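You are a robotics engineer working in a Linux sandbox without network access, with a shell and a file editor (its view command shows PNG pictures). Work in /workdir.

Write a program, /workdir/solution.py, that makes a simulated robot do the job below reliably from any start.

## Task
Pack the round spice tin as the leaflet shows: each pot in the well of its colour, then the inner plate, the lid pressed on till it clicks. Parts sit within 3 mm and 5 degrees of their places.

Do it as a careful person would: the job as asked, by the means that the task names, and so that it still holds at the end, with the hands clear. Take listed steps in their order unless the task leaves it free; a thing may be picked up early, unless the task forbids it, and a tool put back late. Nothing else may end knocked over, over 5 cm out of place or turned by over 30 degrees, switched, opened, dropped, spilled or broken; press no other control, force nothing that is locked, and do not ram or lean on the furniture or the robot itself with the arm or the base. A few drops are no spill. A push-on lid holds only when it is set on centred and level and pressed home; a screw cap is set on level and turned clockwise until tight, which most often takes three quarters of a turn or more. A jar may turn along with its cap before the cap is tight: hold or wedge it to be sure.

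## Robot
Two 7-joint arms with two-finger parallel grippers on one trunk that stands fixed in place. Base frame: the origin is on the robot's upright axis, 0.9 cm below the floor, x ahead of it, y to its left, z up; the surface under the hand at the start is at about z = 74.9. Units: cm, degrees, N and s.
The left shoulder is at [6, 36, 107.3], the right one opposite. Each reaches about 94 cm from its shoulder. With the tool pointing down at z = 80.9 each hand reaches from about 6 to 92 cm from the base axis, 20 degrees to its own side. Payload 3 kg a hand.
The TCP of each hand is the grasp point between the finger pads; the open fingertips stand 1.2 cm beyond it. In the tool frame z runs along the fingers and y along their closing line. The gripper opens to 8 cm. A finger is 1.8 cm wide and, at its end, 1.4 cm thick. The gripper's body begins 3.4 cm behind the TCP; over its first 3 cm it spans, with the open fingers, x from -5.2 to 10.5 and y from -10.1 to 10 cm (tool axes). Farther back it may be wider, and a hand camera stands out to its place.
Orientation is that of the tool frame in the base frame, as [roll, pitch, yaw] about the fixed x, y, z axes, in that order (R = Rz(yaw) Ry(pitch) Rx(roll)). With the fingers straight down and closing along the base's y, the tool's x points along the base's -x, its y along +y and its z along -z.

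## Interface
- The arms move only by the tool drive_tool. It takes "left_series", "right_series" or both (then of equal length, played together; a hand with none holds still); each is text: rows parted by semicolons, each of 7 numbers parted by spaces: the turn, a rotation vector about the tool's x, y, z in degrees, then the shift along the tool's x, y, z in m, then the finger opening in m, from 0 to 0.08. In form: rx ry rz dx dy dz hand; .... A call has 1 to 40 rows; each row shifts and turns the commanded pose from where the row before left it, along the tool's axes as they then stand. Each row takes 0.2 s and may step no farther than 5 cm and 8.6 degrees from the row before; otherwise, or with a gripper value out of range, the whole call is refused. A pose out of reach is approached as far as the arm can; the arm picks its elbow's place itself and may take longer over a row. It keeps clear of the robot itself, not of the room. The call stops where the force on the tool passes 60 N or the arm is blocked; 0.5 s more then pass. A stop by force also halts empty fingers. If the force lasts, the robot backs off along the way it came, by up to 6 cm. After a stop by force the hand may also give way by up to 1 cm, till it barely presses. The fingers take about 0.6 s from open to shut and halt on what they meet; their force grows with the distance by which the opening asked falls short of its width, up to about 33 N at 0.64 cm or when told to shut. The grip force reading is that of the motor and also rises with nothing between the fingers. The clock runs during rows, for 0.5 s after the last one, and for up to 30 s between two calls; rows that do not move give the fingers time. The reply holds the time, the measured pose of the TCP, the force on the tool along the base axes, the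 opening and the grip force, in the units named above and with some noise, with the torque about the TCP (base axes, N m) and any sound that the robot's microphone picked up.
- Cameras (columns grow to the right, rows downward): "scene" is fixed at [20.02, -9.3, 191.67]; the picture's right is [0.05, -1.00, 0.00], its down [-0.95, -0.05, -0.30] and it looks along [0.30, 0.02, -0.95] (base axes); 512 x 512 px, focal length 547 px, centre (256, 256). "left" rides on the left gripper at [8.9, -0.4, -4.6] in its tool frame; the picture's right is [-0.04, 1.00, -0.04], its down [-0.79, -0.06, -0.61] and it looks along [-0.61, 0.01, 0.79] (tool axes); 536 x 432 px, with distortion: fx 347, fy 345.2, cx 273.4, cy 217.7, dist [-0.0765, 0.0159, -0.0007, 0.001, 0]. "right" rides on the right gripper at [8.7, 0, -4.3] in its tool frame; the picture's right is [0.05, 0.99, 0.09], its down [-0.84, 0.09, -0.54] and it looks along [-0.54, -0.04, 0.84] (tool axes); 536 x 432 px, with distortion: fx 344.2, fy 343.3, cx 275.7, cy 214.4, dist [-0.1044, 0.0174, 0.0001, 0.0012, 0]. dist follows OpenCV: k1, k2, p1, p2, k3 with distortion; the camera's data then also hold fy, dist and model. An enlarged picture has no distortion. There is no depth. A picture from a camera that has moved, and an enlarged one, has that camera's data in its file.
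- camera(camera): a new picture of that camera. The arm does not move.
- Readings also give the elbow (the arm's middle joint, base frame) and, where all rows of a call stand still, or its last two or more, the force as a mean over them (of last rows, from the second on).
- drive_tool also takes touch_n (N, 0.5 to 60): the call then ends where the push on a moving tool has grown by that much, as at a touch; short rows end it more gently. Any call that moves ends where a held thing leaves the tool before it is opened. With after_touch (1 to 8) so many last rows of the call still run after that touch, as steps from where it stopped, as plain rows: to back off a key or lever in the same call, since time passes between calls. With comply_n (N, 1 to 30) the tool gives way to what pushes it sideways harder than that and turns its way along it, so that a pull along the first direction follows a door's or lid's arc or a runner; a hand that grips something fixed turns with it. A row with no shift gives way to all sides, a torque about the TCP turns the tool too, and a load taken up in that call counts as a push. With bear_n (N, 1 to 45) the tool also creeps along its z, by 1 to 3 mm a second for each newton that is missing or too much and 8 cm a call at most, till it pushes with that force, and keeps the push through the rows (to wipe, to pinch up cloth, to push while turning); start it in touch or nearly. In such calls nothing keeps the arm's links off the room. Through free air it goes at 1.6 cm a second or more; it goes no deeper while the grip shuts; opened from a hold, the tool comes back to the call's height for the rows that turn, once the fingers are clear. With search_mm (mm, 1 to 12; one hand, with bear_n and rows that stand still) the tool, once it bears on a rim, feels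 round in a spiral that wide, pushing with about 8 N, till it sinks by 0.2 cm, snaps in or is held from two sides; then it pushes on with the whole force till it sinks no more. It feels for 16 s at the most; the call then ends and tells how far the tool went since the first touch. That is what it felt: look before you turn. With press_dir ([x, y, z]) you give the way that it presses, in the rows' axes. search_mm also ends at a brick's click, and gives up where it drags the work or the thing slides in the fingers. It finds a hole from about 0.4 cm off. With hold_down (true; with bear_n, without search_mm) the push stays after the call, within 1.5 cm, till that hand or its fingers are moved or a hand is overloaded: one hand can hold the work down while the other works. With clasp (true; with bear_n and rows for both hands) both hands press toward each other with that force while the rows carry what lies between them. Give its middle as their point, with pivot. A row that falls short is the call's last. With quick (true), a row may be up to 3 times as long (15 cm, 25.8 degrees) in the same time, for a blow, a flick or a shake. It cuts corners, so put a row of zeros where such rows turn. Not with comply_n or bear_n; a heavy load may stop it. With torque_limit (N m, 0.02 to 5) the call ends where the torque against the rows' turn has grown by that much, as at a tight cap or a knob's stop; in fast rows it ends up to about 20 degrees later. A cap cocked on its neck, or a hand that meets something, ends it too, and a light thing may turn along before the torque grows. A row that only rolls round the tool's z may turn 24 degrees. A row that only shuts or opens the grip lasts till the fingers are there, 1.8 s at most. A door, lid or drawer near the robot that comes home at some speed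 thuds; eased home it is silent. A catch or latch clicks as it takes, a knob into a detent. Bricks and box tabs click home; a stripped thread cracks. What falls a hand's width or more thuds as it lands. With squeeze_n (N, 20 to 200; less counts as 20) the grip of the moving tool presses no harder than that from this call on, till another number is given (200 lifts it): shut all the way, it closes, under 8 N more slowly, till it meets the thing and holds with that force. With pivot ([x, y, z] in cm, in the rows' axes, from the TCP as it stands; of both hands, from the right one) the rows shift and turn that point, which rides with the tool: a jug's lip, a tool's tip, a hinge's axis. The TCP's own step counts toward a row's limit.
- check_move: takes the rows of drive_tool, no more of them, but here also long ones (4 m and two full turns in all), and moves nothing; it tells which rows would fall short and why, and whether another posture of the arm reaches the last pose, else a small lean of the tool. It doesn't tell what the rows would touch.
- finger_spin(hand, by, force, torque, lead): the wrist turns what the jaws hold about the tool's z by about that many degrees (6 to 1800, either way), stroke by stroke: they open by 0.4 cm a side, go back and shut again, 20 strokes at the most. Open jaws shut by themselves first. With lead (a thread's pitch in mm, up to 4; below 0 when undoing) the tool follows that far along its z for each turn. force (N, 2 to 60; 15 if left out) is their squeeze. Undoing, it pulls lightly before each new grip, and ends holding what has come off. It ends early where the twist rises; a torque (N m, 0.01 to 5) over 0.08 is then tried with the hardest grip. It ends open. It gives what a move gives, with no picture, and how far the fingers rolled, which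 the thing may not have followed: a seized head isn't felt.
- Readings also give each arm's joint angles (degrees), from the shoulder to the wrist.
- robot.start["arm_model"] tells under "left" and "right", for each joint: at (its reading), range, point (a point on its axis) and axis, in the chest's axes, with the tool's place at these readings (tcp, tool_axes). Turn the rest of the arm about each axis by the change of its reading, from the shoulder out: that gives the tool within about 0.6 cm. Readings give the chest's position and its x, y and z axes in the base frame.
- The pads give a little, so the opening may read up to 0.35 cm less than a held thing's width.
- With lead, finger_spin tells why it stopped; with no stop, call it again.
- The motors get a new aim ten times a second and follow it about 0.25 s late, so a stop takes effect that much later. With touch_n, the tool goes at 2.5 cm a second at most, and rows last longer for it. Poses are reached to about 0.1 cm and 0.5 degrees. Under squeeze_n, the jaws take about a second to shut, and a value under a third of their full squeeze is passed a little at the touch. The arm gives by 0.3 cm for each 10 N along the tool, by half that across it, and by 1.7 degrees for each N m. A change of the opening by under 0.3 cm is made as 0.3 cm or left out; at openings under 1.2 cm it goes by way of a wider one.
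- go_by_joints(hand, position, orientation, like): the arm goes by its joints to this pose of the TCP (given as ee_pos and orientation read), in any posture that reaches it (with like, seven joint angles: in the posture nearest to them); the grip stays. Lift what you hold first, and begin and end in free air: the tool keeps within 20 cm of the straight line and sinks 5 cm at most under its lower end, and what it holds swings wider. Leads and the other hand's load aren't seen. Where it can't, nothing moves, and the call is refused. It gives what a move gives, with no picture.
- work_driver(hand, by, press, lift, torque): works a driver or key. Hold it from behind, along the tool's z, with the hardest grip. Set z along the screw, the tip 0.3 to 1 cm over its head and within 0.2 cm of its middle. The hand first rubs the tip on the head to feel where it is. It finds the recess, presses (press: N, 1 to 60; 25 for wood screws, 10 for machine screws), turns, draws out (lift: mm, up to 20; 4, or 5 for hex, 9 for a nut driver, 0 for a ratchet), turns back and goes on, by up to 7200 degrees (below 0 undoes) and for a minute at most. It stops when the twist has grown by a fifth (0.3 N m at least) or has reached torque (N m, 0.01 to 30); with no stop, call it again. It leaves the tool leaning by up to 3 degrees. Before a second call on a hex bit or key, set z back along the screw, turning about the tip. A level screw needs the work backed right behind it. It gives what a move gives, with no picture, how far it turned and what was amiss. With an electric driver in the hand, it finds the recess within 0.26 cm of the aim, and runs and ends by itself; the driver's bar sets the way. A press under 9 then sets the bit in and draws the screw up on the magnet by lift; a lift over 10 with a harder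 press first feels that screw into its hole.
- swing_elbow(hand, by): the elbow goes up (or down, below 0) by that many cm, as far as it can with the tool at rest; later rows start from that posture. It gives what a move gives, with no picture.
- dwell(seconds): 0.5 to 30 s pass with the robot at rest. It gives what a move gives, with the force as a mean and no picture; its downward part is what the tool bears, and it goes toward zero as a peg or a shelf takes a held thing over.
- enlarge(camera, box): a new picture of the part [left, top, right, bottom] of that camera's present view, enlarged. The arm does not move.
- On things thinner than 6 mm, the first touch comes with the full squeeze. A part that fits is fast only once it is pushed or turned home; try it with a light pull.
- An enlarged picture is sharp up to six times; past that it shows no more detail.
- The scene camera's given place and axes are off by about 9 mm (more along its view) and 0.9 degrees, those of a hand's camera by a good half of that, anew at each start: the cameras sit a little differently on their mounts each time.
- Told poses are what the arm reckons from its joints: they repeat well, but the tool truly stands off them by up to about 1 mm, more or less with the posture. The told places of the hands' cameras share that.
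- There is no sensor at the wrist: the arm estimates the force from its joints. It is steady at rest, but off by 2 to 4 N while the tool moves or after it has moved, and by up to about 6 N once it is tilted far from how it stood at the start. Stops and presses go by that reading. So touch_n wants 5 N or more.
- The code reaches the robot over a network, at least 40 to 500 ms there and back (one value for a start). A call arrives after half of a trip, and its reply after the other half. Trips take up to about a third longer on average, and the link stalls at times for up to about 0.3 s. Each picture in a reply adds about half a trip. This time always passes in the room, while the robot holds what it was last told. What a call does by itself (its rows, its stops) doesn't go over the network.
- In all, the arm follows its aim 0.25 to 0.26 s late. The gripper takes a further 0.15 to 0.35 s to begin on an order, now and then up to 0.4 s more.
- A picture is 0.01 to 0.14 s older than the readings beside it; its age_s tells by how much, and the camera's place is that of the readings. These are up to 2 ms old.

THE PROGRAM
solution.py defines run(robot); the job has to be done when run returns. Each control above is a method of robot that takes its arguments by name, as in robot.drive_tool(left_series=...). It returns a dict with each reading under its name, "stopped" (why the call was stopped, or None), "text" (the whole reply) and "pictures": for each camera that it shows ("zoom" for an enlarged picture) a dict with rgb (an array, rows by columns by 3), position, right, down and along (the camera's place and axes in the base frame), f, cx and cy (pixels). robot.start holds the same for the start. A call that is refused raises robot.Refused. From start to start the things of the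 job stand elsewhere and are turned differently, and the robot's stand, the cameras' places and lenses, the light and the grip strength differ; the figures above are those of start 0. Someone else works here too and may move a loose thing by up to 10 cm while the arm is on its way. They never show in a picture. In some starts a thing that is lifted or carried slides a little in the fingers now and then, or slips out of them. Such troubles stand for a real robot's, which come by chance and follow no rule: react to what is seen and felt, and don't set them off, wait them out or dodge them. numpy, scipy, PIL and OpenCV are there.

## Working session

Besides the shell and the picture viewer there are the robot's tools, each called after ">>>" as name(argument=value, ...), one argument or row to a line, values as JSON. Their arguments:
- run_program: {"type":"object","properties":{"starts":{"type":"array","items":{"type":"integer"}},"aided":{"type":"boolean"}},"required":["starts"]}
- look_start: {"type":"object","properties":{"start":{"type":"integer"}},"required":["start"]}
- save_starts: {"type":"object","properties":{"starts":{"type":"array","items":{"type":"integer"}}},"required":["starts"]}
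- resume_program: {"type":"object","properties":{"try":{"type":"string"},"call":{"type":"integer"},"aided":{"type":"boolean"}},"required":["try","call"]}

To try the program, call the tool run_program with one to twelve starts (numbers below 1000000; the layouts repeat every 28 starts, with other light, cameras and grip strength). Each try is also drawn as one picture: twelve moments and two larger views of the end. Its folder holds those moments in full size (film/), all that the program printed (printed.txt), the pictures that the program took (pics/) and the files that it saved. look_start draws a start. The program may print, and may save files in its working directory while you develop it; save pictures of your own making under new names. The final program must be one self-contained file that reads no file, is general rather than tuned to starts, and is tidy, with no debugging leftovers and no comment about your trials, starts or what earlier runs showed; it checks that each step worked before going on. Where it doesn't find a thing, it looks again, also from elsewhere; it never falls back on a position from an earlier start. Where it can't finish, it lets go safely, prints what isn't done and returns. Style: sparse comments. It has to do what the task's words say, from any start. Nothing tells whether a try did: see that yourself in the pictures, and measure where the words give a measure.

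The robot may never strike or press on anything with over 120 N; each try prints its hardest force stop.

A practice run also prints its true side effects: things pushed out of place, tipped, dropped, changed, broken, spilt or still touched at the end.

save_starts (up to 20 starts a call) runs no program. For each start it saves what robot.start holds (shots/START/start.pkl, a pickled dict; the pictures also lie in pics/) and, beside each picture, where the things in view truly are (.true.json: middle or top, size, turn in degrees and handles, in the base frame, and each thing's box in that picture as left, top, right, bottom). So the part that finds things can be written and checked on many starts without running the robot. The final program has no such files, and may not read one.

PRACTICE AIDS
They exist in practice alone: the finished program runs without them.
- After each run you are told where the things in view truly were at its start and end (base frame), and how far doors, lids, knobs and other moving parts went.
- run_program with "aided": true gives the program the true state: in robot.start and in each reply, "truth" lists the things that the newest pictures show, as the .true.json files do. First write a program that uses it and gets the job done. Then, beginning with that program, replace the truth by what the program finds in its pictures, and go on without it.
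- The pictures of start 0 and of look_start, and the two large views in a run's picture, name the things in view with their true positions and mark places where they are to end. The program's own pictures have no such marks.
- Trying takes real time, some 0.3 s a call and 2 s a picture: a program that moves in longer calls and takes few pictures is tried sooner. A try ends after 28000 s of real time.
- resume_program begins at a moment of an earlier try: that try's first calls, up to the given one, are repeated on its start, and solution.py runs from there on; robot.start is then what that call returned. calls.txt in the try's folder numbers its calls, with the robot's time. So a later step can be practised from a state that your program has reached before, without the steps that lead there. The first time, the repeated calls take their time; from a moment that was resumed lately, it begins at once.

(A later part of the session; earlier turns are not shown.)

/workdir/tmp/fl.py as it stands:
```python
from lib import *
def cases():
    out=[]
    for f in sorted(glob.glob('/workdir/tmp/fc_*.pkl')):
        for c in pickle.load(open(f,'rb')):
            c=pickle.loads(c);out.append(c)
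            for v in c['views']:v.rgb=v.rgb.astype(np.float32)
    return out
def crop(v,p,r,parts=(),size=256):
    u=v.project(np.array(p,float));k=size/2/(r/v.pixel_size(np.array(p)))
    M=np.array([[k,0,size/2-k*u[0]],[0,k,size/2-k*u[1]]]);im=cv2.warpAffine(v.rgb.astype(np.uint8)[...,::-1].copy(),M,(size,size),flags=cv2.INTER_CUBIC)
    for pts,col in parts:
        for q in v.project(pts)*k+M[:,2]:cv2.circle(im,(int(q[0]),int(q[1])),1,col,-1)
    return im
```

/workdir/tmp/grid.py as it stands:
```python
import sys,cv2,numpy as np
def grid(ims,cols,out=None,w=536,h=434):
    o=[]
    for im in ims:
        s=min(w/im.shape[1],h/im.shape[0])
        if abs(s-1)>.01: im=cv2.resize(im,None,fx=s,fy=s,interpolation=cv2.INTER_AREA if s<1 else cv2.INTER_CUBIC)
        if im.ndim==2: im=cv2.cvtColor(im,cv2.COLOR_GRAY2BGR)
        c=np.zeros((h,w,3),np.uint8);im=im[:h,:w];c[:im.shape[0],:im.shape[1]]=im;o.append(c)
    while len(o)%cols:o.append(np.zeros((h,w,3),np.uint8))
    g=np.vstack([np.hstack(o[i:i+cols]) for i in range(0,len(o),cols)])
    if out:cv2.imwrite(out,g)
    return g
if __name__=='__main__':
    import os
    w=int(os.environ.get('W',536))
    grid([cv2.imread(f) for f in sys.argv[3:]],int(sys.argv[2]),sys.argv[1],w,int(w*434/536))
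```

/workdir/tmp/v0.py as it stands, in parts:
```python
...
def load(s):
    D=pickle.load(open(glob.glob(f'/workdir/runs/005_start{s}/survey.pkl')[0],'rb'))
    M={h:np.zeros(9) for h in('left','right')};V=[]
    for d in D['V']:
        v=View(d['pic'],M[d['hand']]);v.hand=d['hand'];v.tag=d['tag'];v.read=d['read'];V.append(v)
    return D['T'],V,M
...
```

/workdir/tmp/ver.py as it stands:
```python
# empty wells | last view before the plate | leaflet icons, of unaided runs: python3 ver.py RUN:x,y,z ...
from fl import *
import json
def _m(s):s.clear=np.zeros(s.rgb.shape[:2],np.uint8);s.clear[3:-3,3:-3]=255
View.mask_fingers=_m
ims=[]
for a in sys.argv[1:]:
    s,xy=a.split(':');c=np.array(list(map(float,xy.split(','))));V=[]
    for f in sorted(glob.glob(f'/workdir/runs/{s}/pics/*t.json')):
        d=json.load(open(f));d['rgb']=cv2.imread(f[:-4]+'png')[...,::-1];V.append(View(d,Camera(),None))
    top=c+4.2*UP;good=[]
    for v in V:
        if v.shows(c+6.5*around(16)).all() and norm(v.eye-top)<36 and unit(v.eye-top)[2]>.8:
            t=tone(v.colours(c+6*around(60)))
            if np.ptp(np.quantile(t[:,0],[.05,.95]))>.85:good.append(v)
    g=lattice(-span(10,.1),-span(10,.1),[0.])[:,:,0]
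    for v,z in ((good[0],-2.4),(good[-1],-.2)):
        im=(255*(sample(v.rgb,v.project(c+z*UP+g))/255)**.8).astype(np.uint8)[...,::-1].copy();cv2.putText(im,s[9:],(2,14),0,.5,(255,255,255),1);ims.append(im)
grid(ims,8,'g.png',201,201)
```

>>> run_program(
  starts=[81,82,83,84,85,86,87,88,89,90],
)

```text
start 81: the program ran to its end; ended at 733 s after 290 calls; force stops 0; side effects: none; picture: runs/026_start81/film.png
truly, at the start (base frame, cm): round spice tin middle [55.2, -13.5, 77.8], turned -45.0 degrees; mustard pot middle [73.5, 4.7, 76.2], turned 67.0 degrees; fennel pot middle [61.4, -53.1, 76.2], turned 145.0 degrees; chilli pot middle [84.4, 23.2, 76.2], turned -114.0 degrees; turmeric pot middle [46.8, 35.6, 76.2], turned 133.0 degrees; ajwain pot middle [77.2, 17.3, 76.2], turned -52.0 degrees; salt pot middle [65.8, -45.0, 76.2], turned -170.0 degrees; rock salt pot middle [75.5, -49.3, 76.2], turned -45.0 degrees; brass inner plate middle [40.2, -38.5, 74.6], turned -176.0 degrees; spice tin lid middle [49.6, 14.6, 75.2], turned -94.0 degrees; kitchen roll middle [65.1, 32.0, 85.1], turned -36.0 degrees
truly, at the end (base frame, cm): round spice tin middle [54.2, -18.5, 77.8], turned -45.0 degrees; brass inner plate middle [54.1, -18.5, 80.5], turned -157.0 degrees; spice tin lid middle [54.2, -18.5, 82.8], turned -129.0 degrees
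black pot: the tin has been moved; looking again
white pot: it slipped out of the fingers; looking again
The tin is packed and its lid has clicked.

start 82: the program ran to its end; ended at 621 s after 278 calls; force stops 0; side effects: none; picture: runs/026_start82/film.png
truly, at the start (base frame, cm): round spice tin middle [67.2, 15.2, 79.3], turned -65.0 degrees; mustard pot middle [54.7, 55.7, 77.6], turned 130.0 degrees; fennel pot middle [76.2, -21.6, 77.6], turned -174.0 degrees; chilli pot middle [77.2, 36.8, 77.6], turned -83.0 degrees; turmeric pot middle [57.3, -35.9, 77.6], turned -40.0 degrees; ajwain pot middle [70.4, -30.1, 77.6], turned -110.0 degrees; salt pot middle [76.5, 56.8, 77.6], turned 174.0 degrees; rock salt pot middle [84.9, -16.0, 77.6], turned -24.0 degrees; brass inner plate middle [56.3, 34.8, 76.0], turned 114.0 degrees; spice tin lid middle [55.6, -15.2, 76.5], turned 66.0 degrees; oil bottle middle [41.1, 64.9, 87.5], turned -152.0 degrees; kitchen roll middle [96.4, -34.8, 86.4], turned 64.0 degrees
truly, at the end (base frame, cm): round spice tin middle [67.2, 15.2, 79.3], turned -65.0 degrees; spice tin lid middle [67.2, 15.2, 84.5], turned 96.0 degrees
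The tin is packed and its lid has clicked.

start 83: the program ran to its end; ended at 623 s after 274 calls; force stops 0; side effects: none; picture: runs/026_start83/film.png
truly, at the start (base frame, cm): round spice tin middle [69.6, -8.8, 77.5], turned -75.0 degrees; mustard pot middle [47.2, -12.4, 75.9], turned -99.0 degrees; salt pot middle [92.5, 19.7, 75.9], turned -14.0 degrees; chilli pot middle [80.2, -55.5, 75.9], turned 56.0 degrees; rock salt pot middle [66.6, 33.8, 75.9], turned 74.0 degrees; turmeric pot middle [67.3, -29.0, 75.9], turned 157.0 degrees; ajwain pot middle [85.5, 43.7, 75.9], turned -10.0 degrees; fennel pot middle [79.3, -34.0, 75.9], turned 93.0 degrees; brass inner plate middle [52.9, -50.1, 74.3], turned 72.0 degrees; spice tin lid middle [56.5, 21.1, 74.8], turned -61.0 degrees; oil bottle middle [93.7, -41.8, 85.8], turned 78.0 degrees
truly, at the end (base frame, cm): round spice tin middle [69.5, -8.8, 77.5], turned -75.0 degrees; brass inner plate middle [69.4, -8.8, 80.4], turned 134.0 degrees; spice tin lid middle [69.5, -8.8, 82.7], turned -95.0 degrees
black pot: it isn't where it was; looking again
white pot: it slipped out of the fingers; looking again
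The tin is packed and its lid has clicked.

start 84: the program ran to its end; ended at 607 s after 249 calls; force stops 0; side effects: none; picture: runs/026_start84/film.png
truly, at the start (base frame, cm): round spice tin middle [45.2, -3.0, 78.9], turned 166.0 degrees; ajwain pot middle [85.9, 26.9, 77.3], turned 169.0 degrees; rock salt pot middle [53.6, -18.2, 77.3], turned -69.0 degrees; chilli pot middle [51.8, -26.1, 77.3], turned -144.0 degrees; turmeric pot middle [67.6, 7.5, 77.3], turned -164.0 degrees; salt pot middle [65.5, 39.1, 77.3], turned 150.0 degrees; mustard pot middle [71.3, -9.9, 77.3], turned 161.0 degrees; fennel pot middle [84.0, 35.1, 77.3], turned 171.0 degrees; brass inner plate middle [46.1, 23.9, 75.8], turned 89.0 degrees; spice tin lid middle [75.1, -41.8, 76.3], turned 4.0 degrees; vacuum flask middle [39.2, 45.1, 88.1], turned 44.0 degrees
truly, at the end (base frame, cm): round spice tin middle [45.2, -3.0, 78.9], turned 166.0 degrees; brass inner plate middle [45.2, -2.9, 81.6], turned 78.0 degrees; spice tin lid middle [45.2, -3.0, 83.7], turned 54.0 degrees; vacuum flask middle [39.2, 45.1, 88.1], turned 44.0 degrees
The tin is packed and its lid has clicked.

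start 85: the program ran to its end; ended at 581 s after 242 calls; force stops 0; side effects: none; picture: runs/026_start85/film.png
truly, at the start (base frame, cm): round spice tin middle [57.5, 16.6, 78.6], turned 84.0 degrees; mustard pot middle [78.5, 24.7, 76.9], turned 39.0 degrees; fennel pot middle [76.6, 46.4, 76.9], turned -61.0 degrees; chilli pot middle [59.6, 51.7, 76.9], turned -120.0 degrees; turmeric pot middle [82.8, 0.8, 76.9], turned -58.0 degrees; ajwain pot middle [80.3, -16.6, 76.9], turned -55.0 degrees; salt pot middle [69.8, -21.5, 76.9], turned -162.0 degrees; rock salt pot middle [79.3, 15.7, 76.9], turned 39.0 degrees; brass inner plate middle [68.1, -7.1, 75.3], turned 12.0 degrees; spice tin lid middle [47.7, 41.7, 75.9], turned 99.0 degrees; washing-up liquid middle [36.6, 63.5, 85.5], turned 14.0 degrees; steel tumbler middle [60.8, 72.1, 78.9], turned 20.0 degrees
truly, at the end (base frame, cm): round spice tin middle [57.5, 16.6, 78.6], turned 84.0 degrees; spice tin lid middle [57.5, 16.6, 84.0], turned 60.0 degrees
The tin is packed and its lid has clicked.

start 86: the program ran to its end; ended at 594 s after 283 calls; force stops 0; side effects: none; picture: runs/026_start86/film.png
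truly, at the start (base frame, cm): round spice tin middle [62.7, -17.4, 78.1], turned -95.0 degrees; fennel pot middle [59.7, -65.5, 76.4], turned -118.0 degrees; salt pot middle [78.0, -19.6, 76.4], turned 110.0 degrees; chilli pot middle [44.9, -60.9, 76.4], turned 59.0 degrees; mustard pot middle [75.5, 14.9, 76.4], turned 109.0 degrees; ajwain pot middle [93.6, -39.2, 76.4], turned -111.0 degrees; turmeric pot middle [77.5, 6.8, 76.4], turned 148.0 degrees; rock salt pot middle [81.1, -37.0, 76.4], turned 51.0 degrees; brass inner plate middle [55.1, 10.4, 74.8], turned 127.0 degrees; spice tin lid middle [61.6, -40.8, 75.3], turned 71.0 degrees
truly, at the end (base frame, cm): round spice tin middle [62.7, -17.5, 78.1], turned -95.0 degrees; brass inner plate middle [62.8, -17.4, 81.1], turned 99.0 degrees; spice tin lid middle [62.7, -17.5, 83.4], turned 91.0 degrees; vacuum flask middle [37.2, -47.8, 87.0], turned -103.0 degrees
The tin is packed and its lid has clicked.

start 87: the program ran to its end; ended at 544 s after 236 calls; force stops 0; side effects: none; picture: runs/026_start87/film.png
truly, at the start (base frame, cm): round spice tin middle [56.2, -1.4, 77.3], turned 20.0 degrees; mustard pot middle [69.5, 28.9, 75.7], turned -73.0 degrees; rock salt pot middle [77.8, -9.8, 75.7], turned 105.0 degrees; chilli pot middle [82.5, -39.4, 75.7], turned -53.0 degrees; salt pot middle [57.7, -39.5, 75.7], turned -38.0 degrees; ajwain pot middle [71.4, 21.6, 75.7], turned -70.0 degrees; turmeric pot middle [73.3, -27.2, 75.7], turned 84.0 degrees; fennel pot middle [80.1, 29.2, 75.7], turned -69.0 degrees; brass inner plate middle [58.1, -26.2, 74.2], turned 96.0 degrees; spice tin lid middle [48.6, 29.4, 74.8], turned 75.0 degrees; steel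 tumbler middle [47.3, -50.3, 77.9], turned 89.0 degrees; vacuum flask middle [76.4, 8.2, 86.5], turned -141.0 degrees
truly, at the end (base frame, cm): round spice tin middle [56.2, -1.4, 77.3], turned 20.0 degrees; brass inner plate middle [56.3, -1.5, 80.1], turned 131.0 degrees; spice tin lid middle [56.2, -1.4, 82.3], turned 48.0 degrees
The tin is packed and its lid has clicked.

start 88: the program ran to its end; ended at 633 s after 268 calls; force stops 0; side effects: none; picture: runs/026_start88/film.png
truly, at the start (base frame, cm): round spice tin middle [55.9, 0.2, 77.5], turned 94.0 degrees; salt pot middle [88.4, -32.4, 75.9], turned 43.0 degrees; rock salt pot middle [54.9, 34.1, 75.9], turned 167.0 degrees; chilli pot middle [84.7, -19.4, 75.9], turned -65.0 degrees; fennel pot middle [81.3, 43.9, 75.9], turned -144.0 degrees; ajwain pot middle [74.0, -0.6, 75.9], turned 29.0 degrees; turmeric pot middle [69.6, -42.2, 75.9], turned 14.0 degrees; mustard pot middle [85.2, -1.4, 75.9], turned -115.0 degrees; brass inner plate middle [75.0, 26.6, 74.4], turned 97.0 degrees; spice tin lid middle [68.5, -25.1, 74.9], turned 76.0 degrees; kitchen roll middle [45.0, 47.0, 84.9], turned -173.0 degrees
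truly, at the end (base frame, cm): round spice tin middle [55.9, 0.2, 77.5], turned 94.0 degrees; brass inner plate middle [55.9, 0.2, 80.3], turned 59.0 degrees; spice tin lid middle [55.9, 0.2, 82.5], turned 110.0 degrees
The tin is packed and its lid has clicked.

start 89: the program ran to its end; ended at 551 s after 258 calls; force stops 0; side effects: none; picture: runs/026_start89/film.png
truly, at the start (base frame, cm): round spice tin middle [61.0, 0.7, 77.9], turned 98.0 degrees; salt pot middle [58.9, 50.2, 76.1], turned -175.0 degrees; rock salt pot middle [77.4, -6.1, 76.1], turned 178.0 degrees; chilli pot middle [76.7, 32.9, 76.1], turned -137.0 degrees; fennel pot middle [67.7, -38.2, 76.1], turned 177.0 degrees; ajwain pot middle [77.2, -33.8, 76.1], turned 29.0 degrees; turmeric pot middle [69.7, 14.4, 76.1], turned 71.0 degrees; mustard pot middle [47.0, -40.0, 76.1], turned -119.0 degrees; brass inner plate middle [50.0, 27.8, 74.5], turned -98.0 degrees; spice tin lid middle [60.2, -22.4, 75.1], turned 99.0 degrees
truly, at the end (base frame, cm): round spice tin middle [61.0, 0.7, 77.9], turned 98.0 degrees; spice tin lid middle [61.0, 0.7, 83.2], turned 120.0 degrees
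lid: it isn't where it was; looking again
The tin is packed and its lid has clicked.

start 90: the program ran to its end; ended at 544 s after 248 calls; force stops 0; side effects: none; picture: runs/026_start90/film.png
truly, at the start (base frame, cm): round spice tin middle [62.6, 3.1, 77.8], turned -83.0 degrees; mustard pot middle [49.2, 46.8, 76.2], turned 66.0 degrees; rock salt pot middle [78.3, 13.2, 76.2], turned -27.0 degrees; chilli pot middle [88.3, -24.6, 76.2], turned -162.0 degrees; ajwain pot middle [81.2, 33.2, 76.2], turned -68.0 degrees; turmeric pot middle [61.7, 55.0, 76.2], turned -42.0 degrees; salt pot middle [64.7, -36.3, 76.2], turned -137.0 degrees; fennel pot middle [49.4, -40.2, 76.2], turned 90.0 degrees; brass inner plate middle [66.6, -20.0, 74.7], turned -95.0 degrees; spice tin lid middle [55.9, 27.1, 75.2], turned 75.0 degrees; kitchen roll middle [72.7, 45.4, 85.2], turned -121.0 degrees
truly, at the end (base frame, cm): round spice tin middle [62.6, 3.2, 77.8], turned -83.0 degrees; spice tin lid middle [62.6, 3.2, 82.8], turned 40.0 degrees
The tin is packed and its lid has clicked.
```

```bash
cd /workdir/tmp; timeout 550 python3 ver.py 026_start81:55.2,-13.5,77.8 026_start81:54.2,-18.5,77.8 026_start82:67.2,15.2,79.3 026_start83:69.6,-8.8,77.5 026_start84:45.2,-3,78.9 026_start85:57.5,16.6,78.6 026_start86:62.7,-17.4,78.1 026_start87:56.2,-1.4,77.3 026_start88:55.9,0.2,77.5 026_start89:61,0.7,77.9 026_start90:62.6,3.1,77.8; cp g.png wells.png
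python3 - <<'E'
import glob,json,cv2,numpy as np
from grid import grid
fs=sorted(glob.glob('/workdir/runs/026_start81/pics/*t.json'))
k=next(i for i,f in enumerate(fs) if json.load(open(f))['position'][2]<92)
ims=[]
for f in fs[k-2:k+10]:
    im=cv2.imread(f[:-4]+'png');cv2.putText(im,f.split('/')[-1][:-5],(5,30),0,1,(0,255,0),2);ims.append(im)
grid(ims,4,'g.png',400,324)
E
cmp ../solution.py ../runs/026_start81/solution.py && echo same file
```

```text
same file
```

View /workdir/tmp/wells.png

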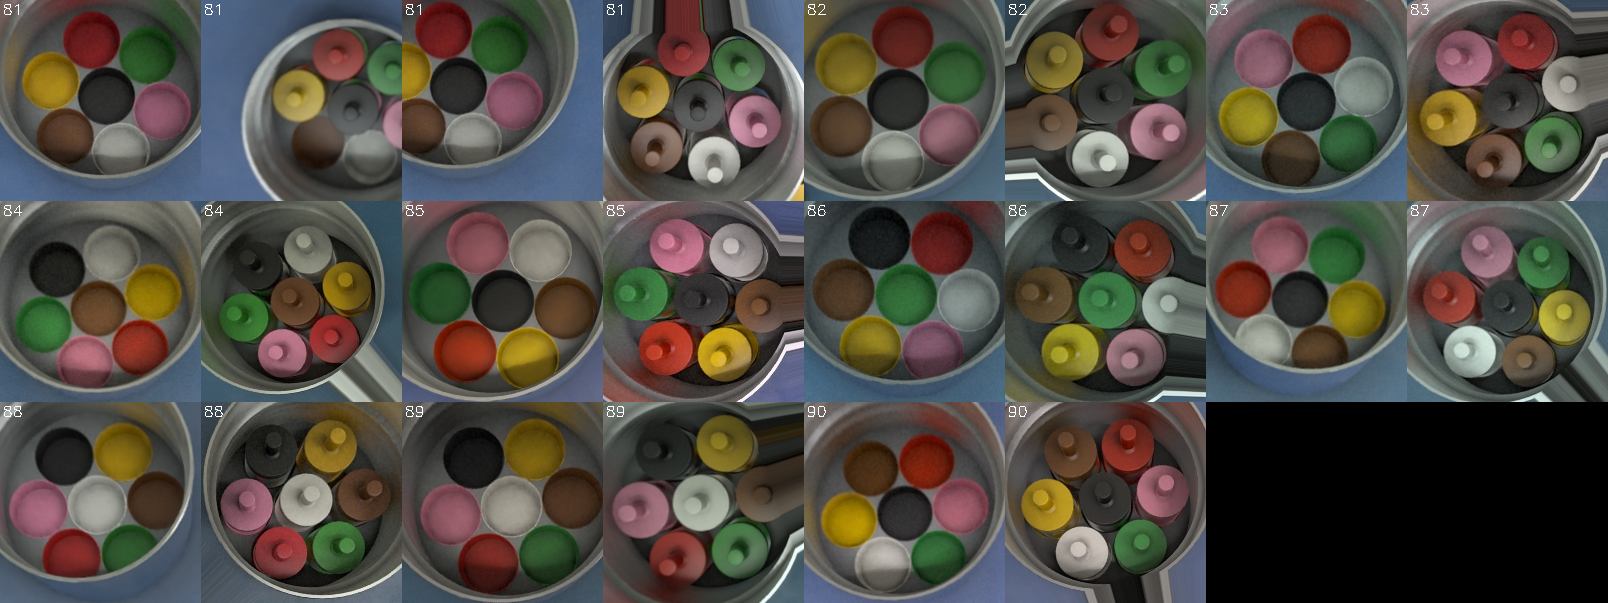

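View /workdir/tmp/g.png

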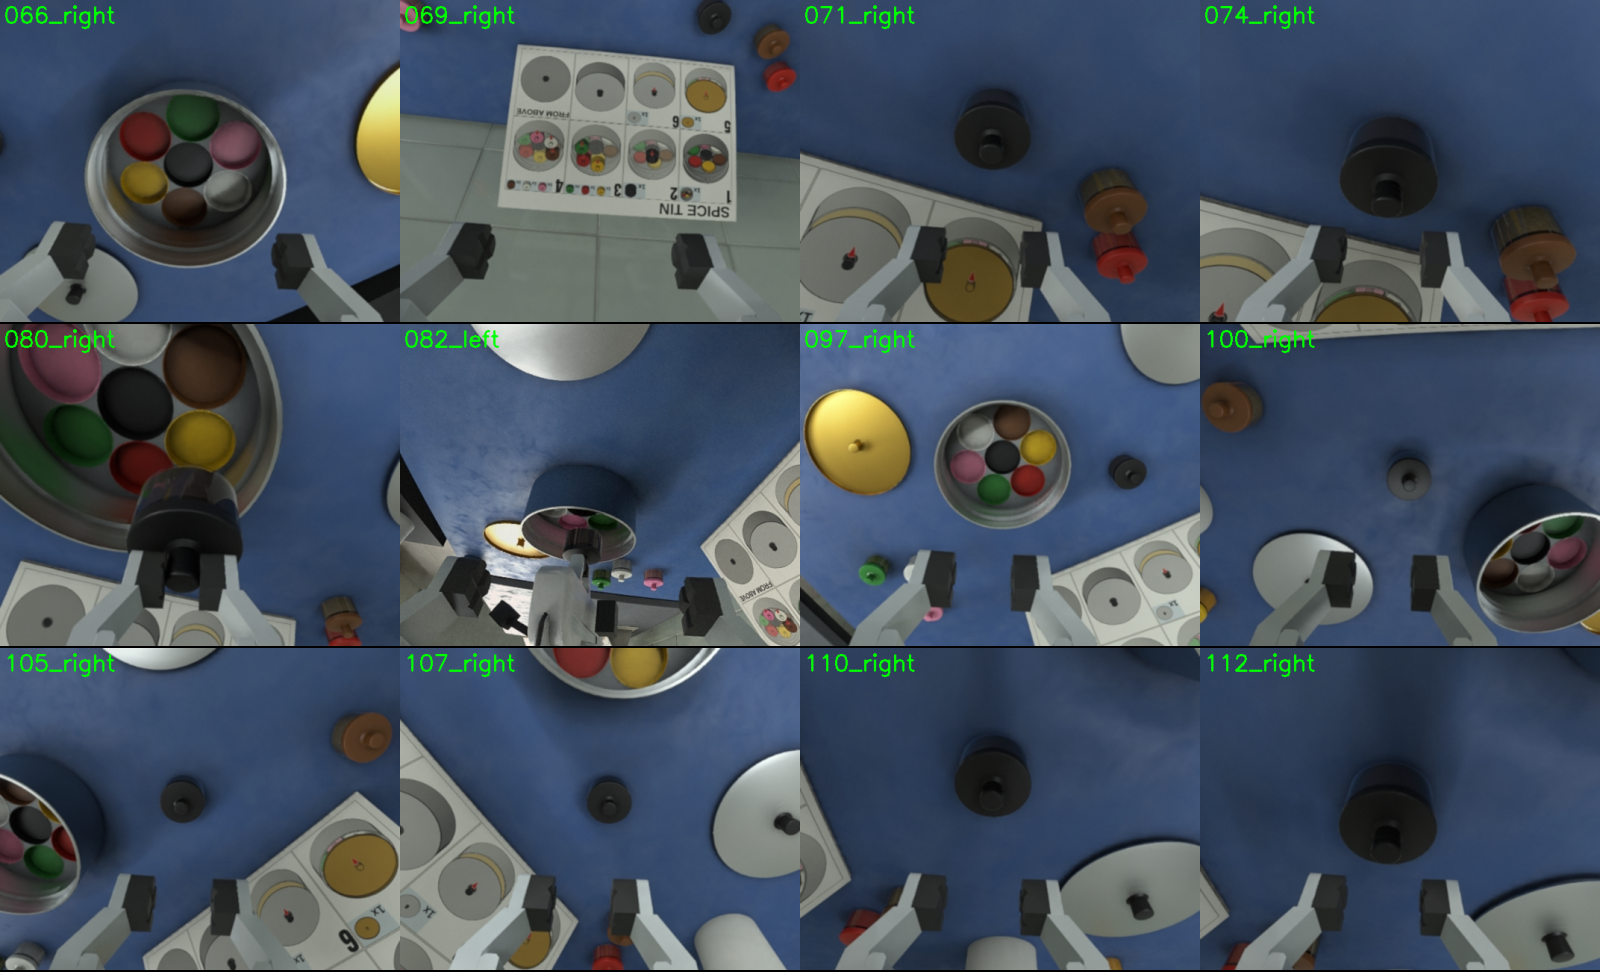

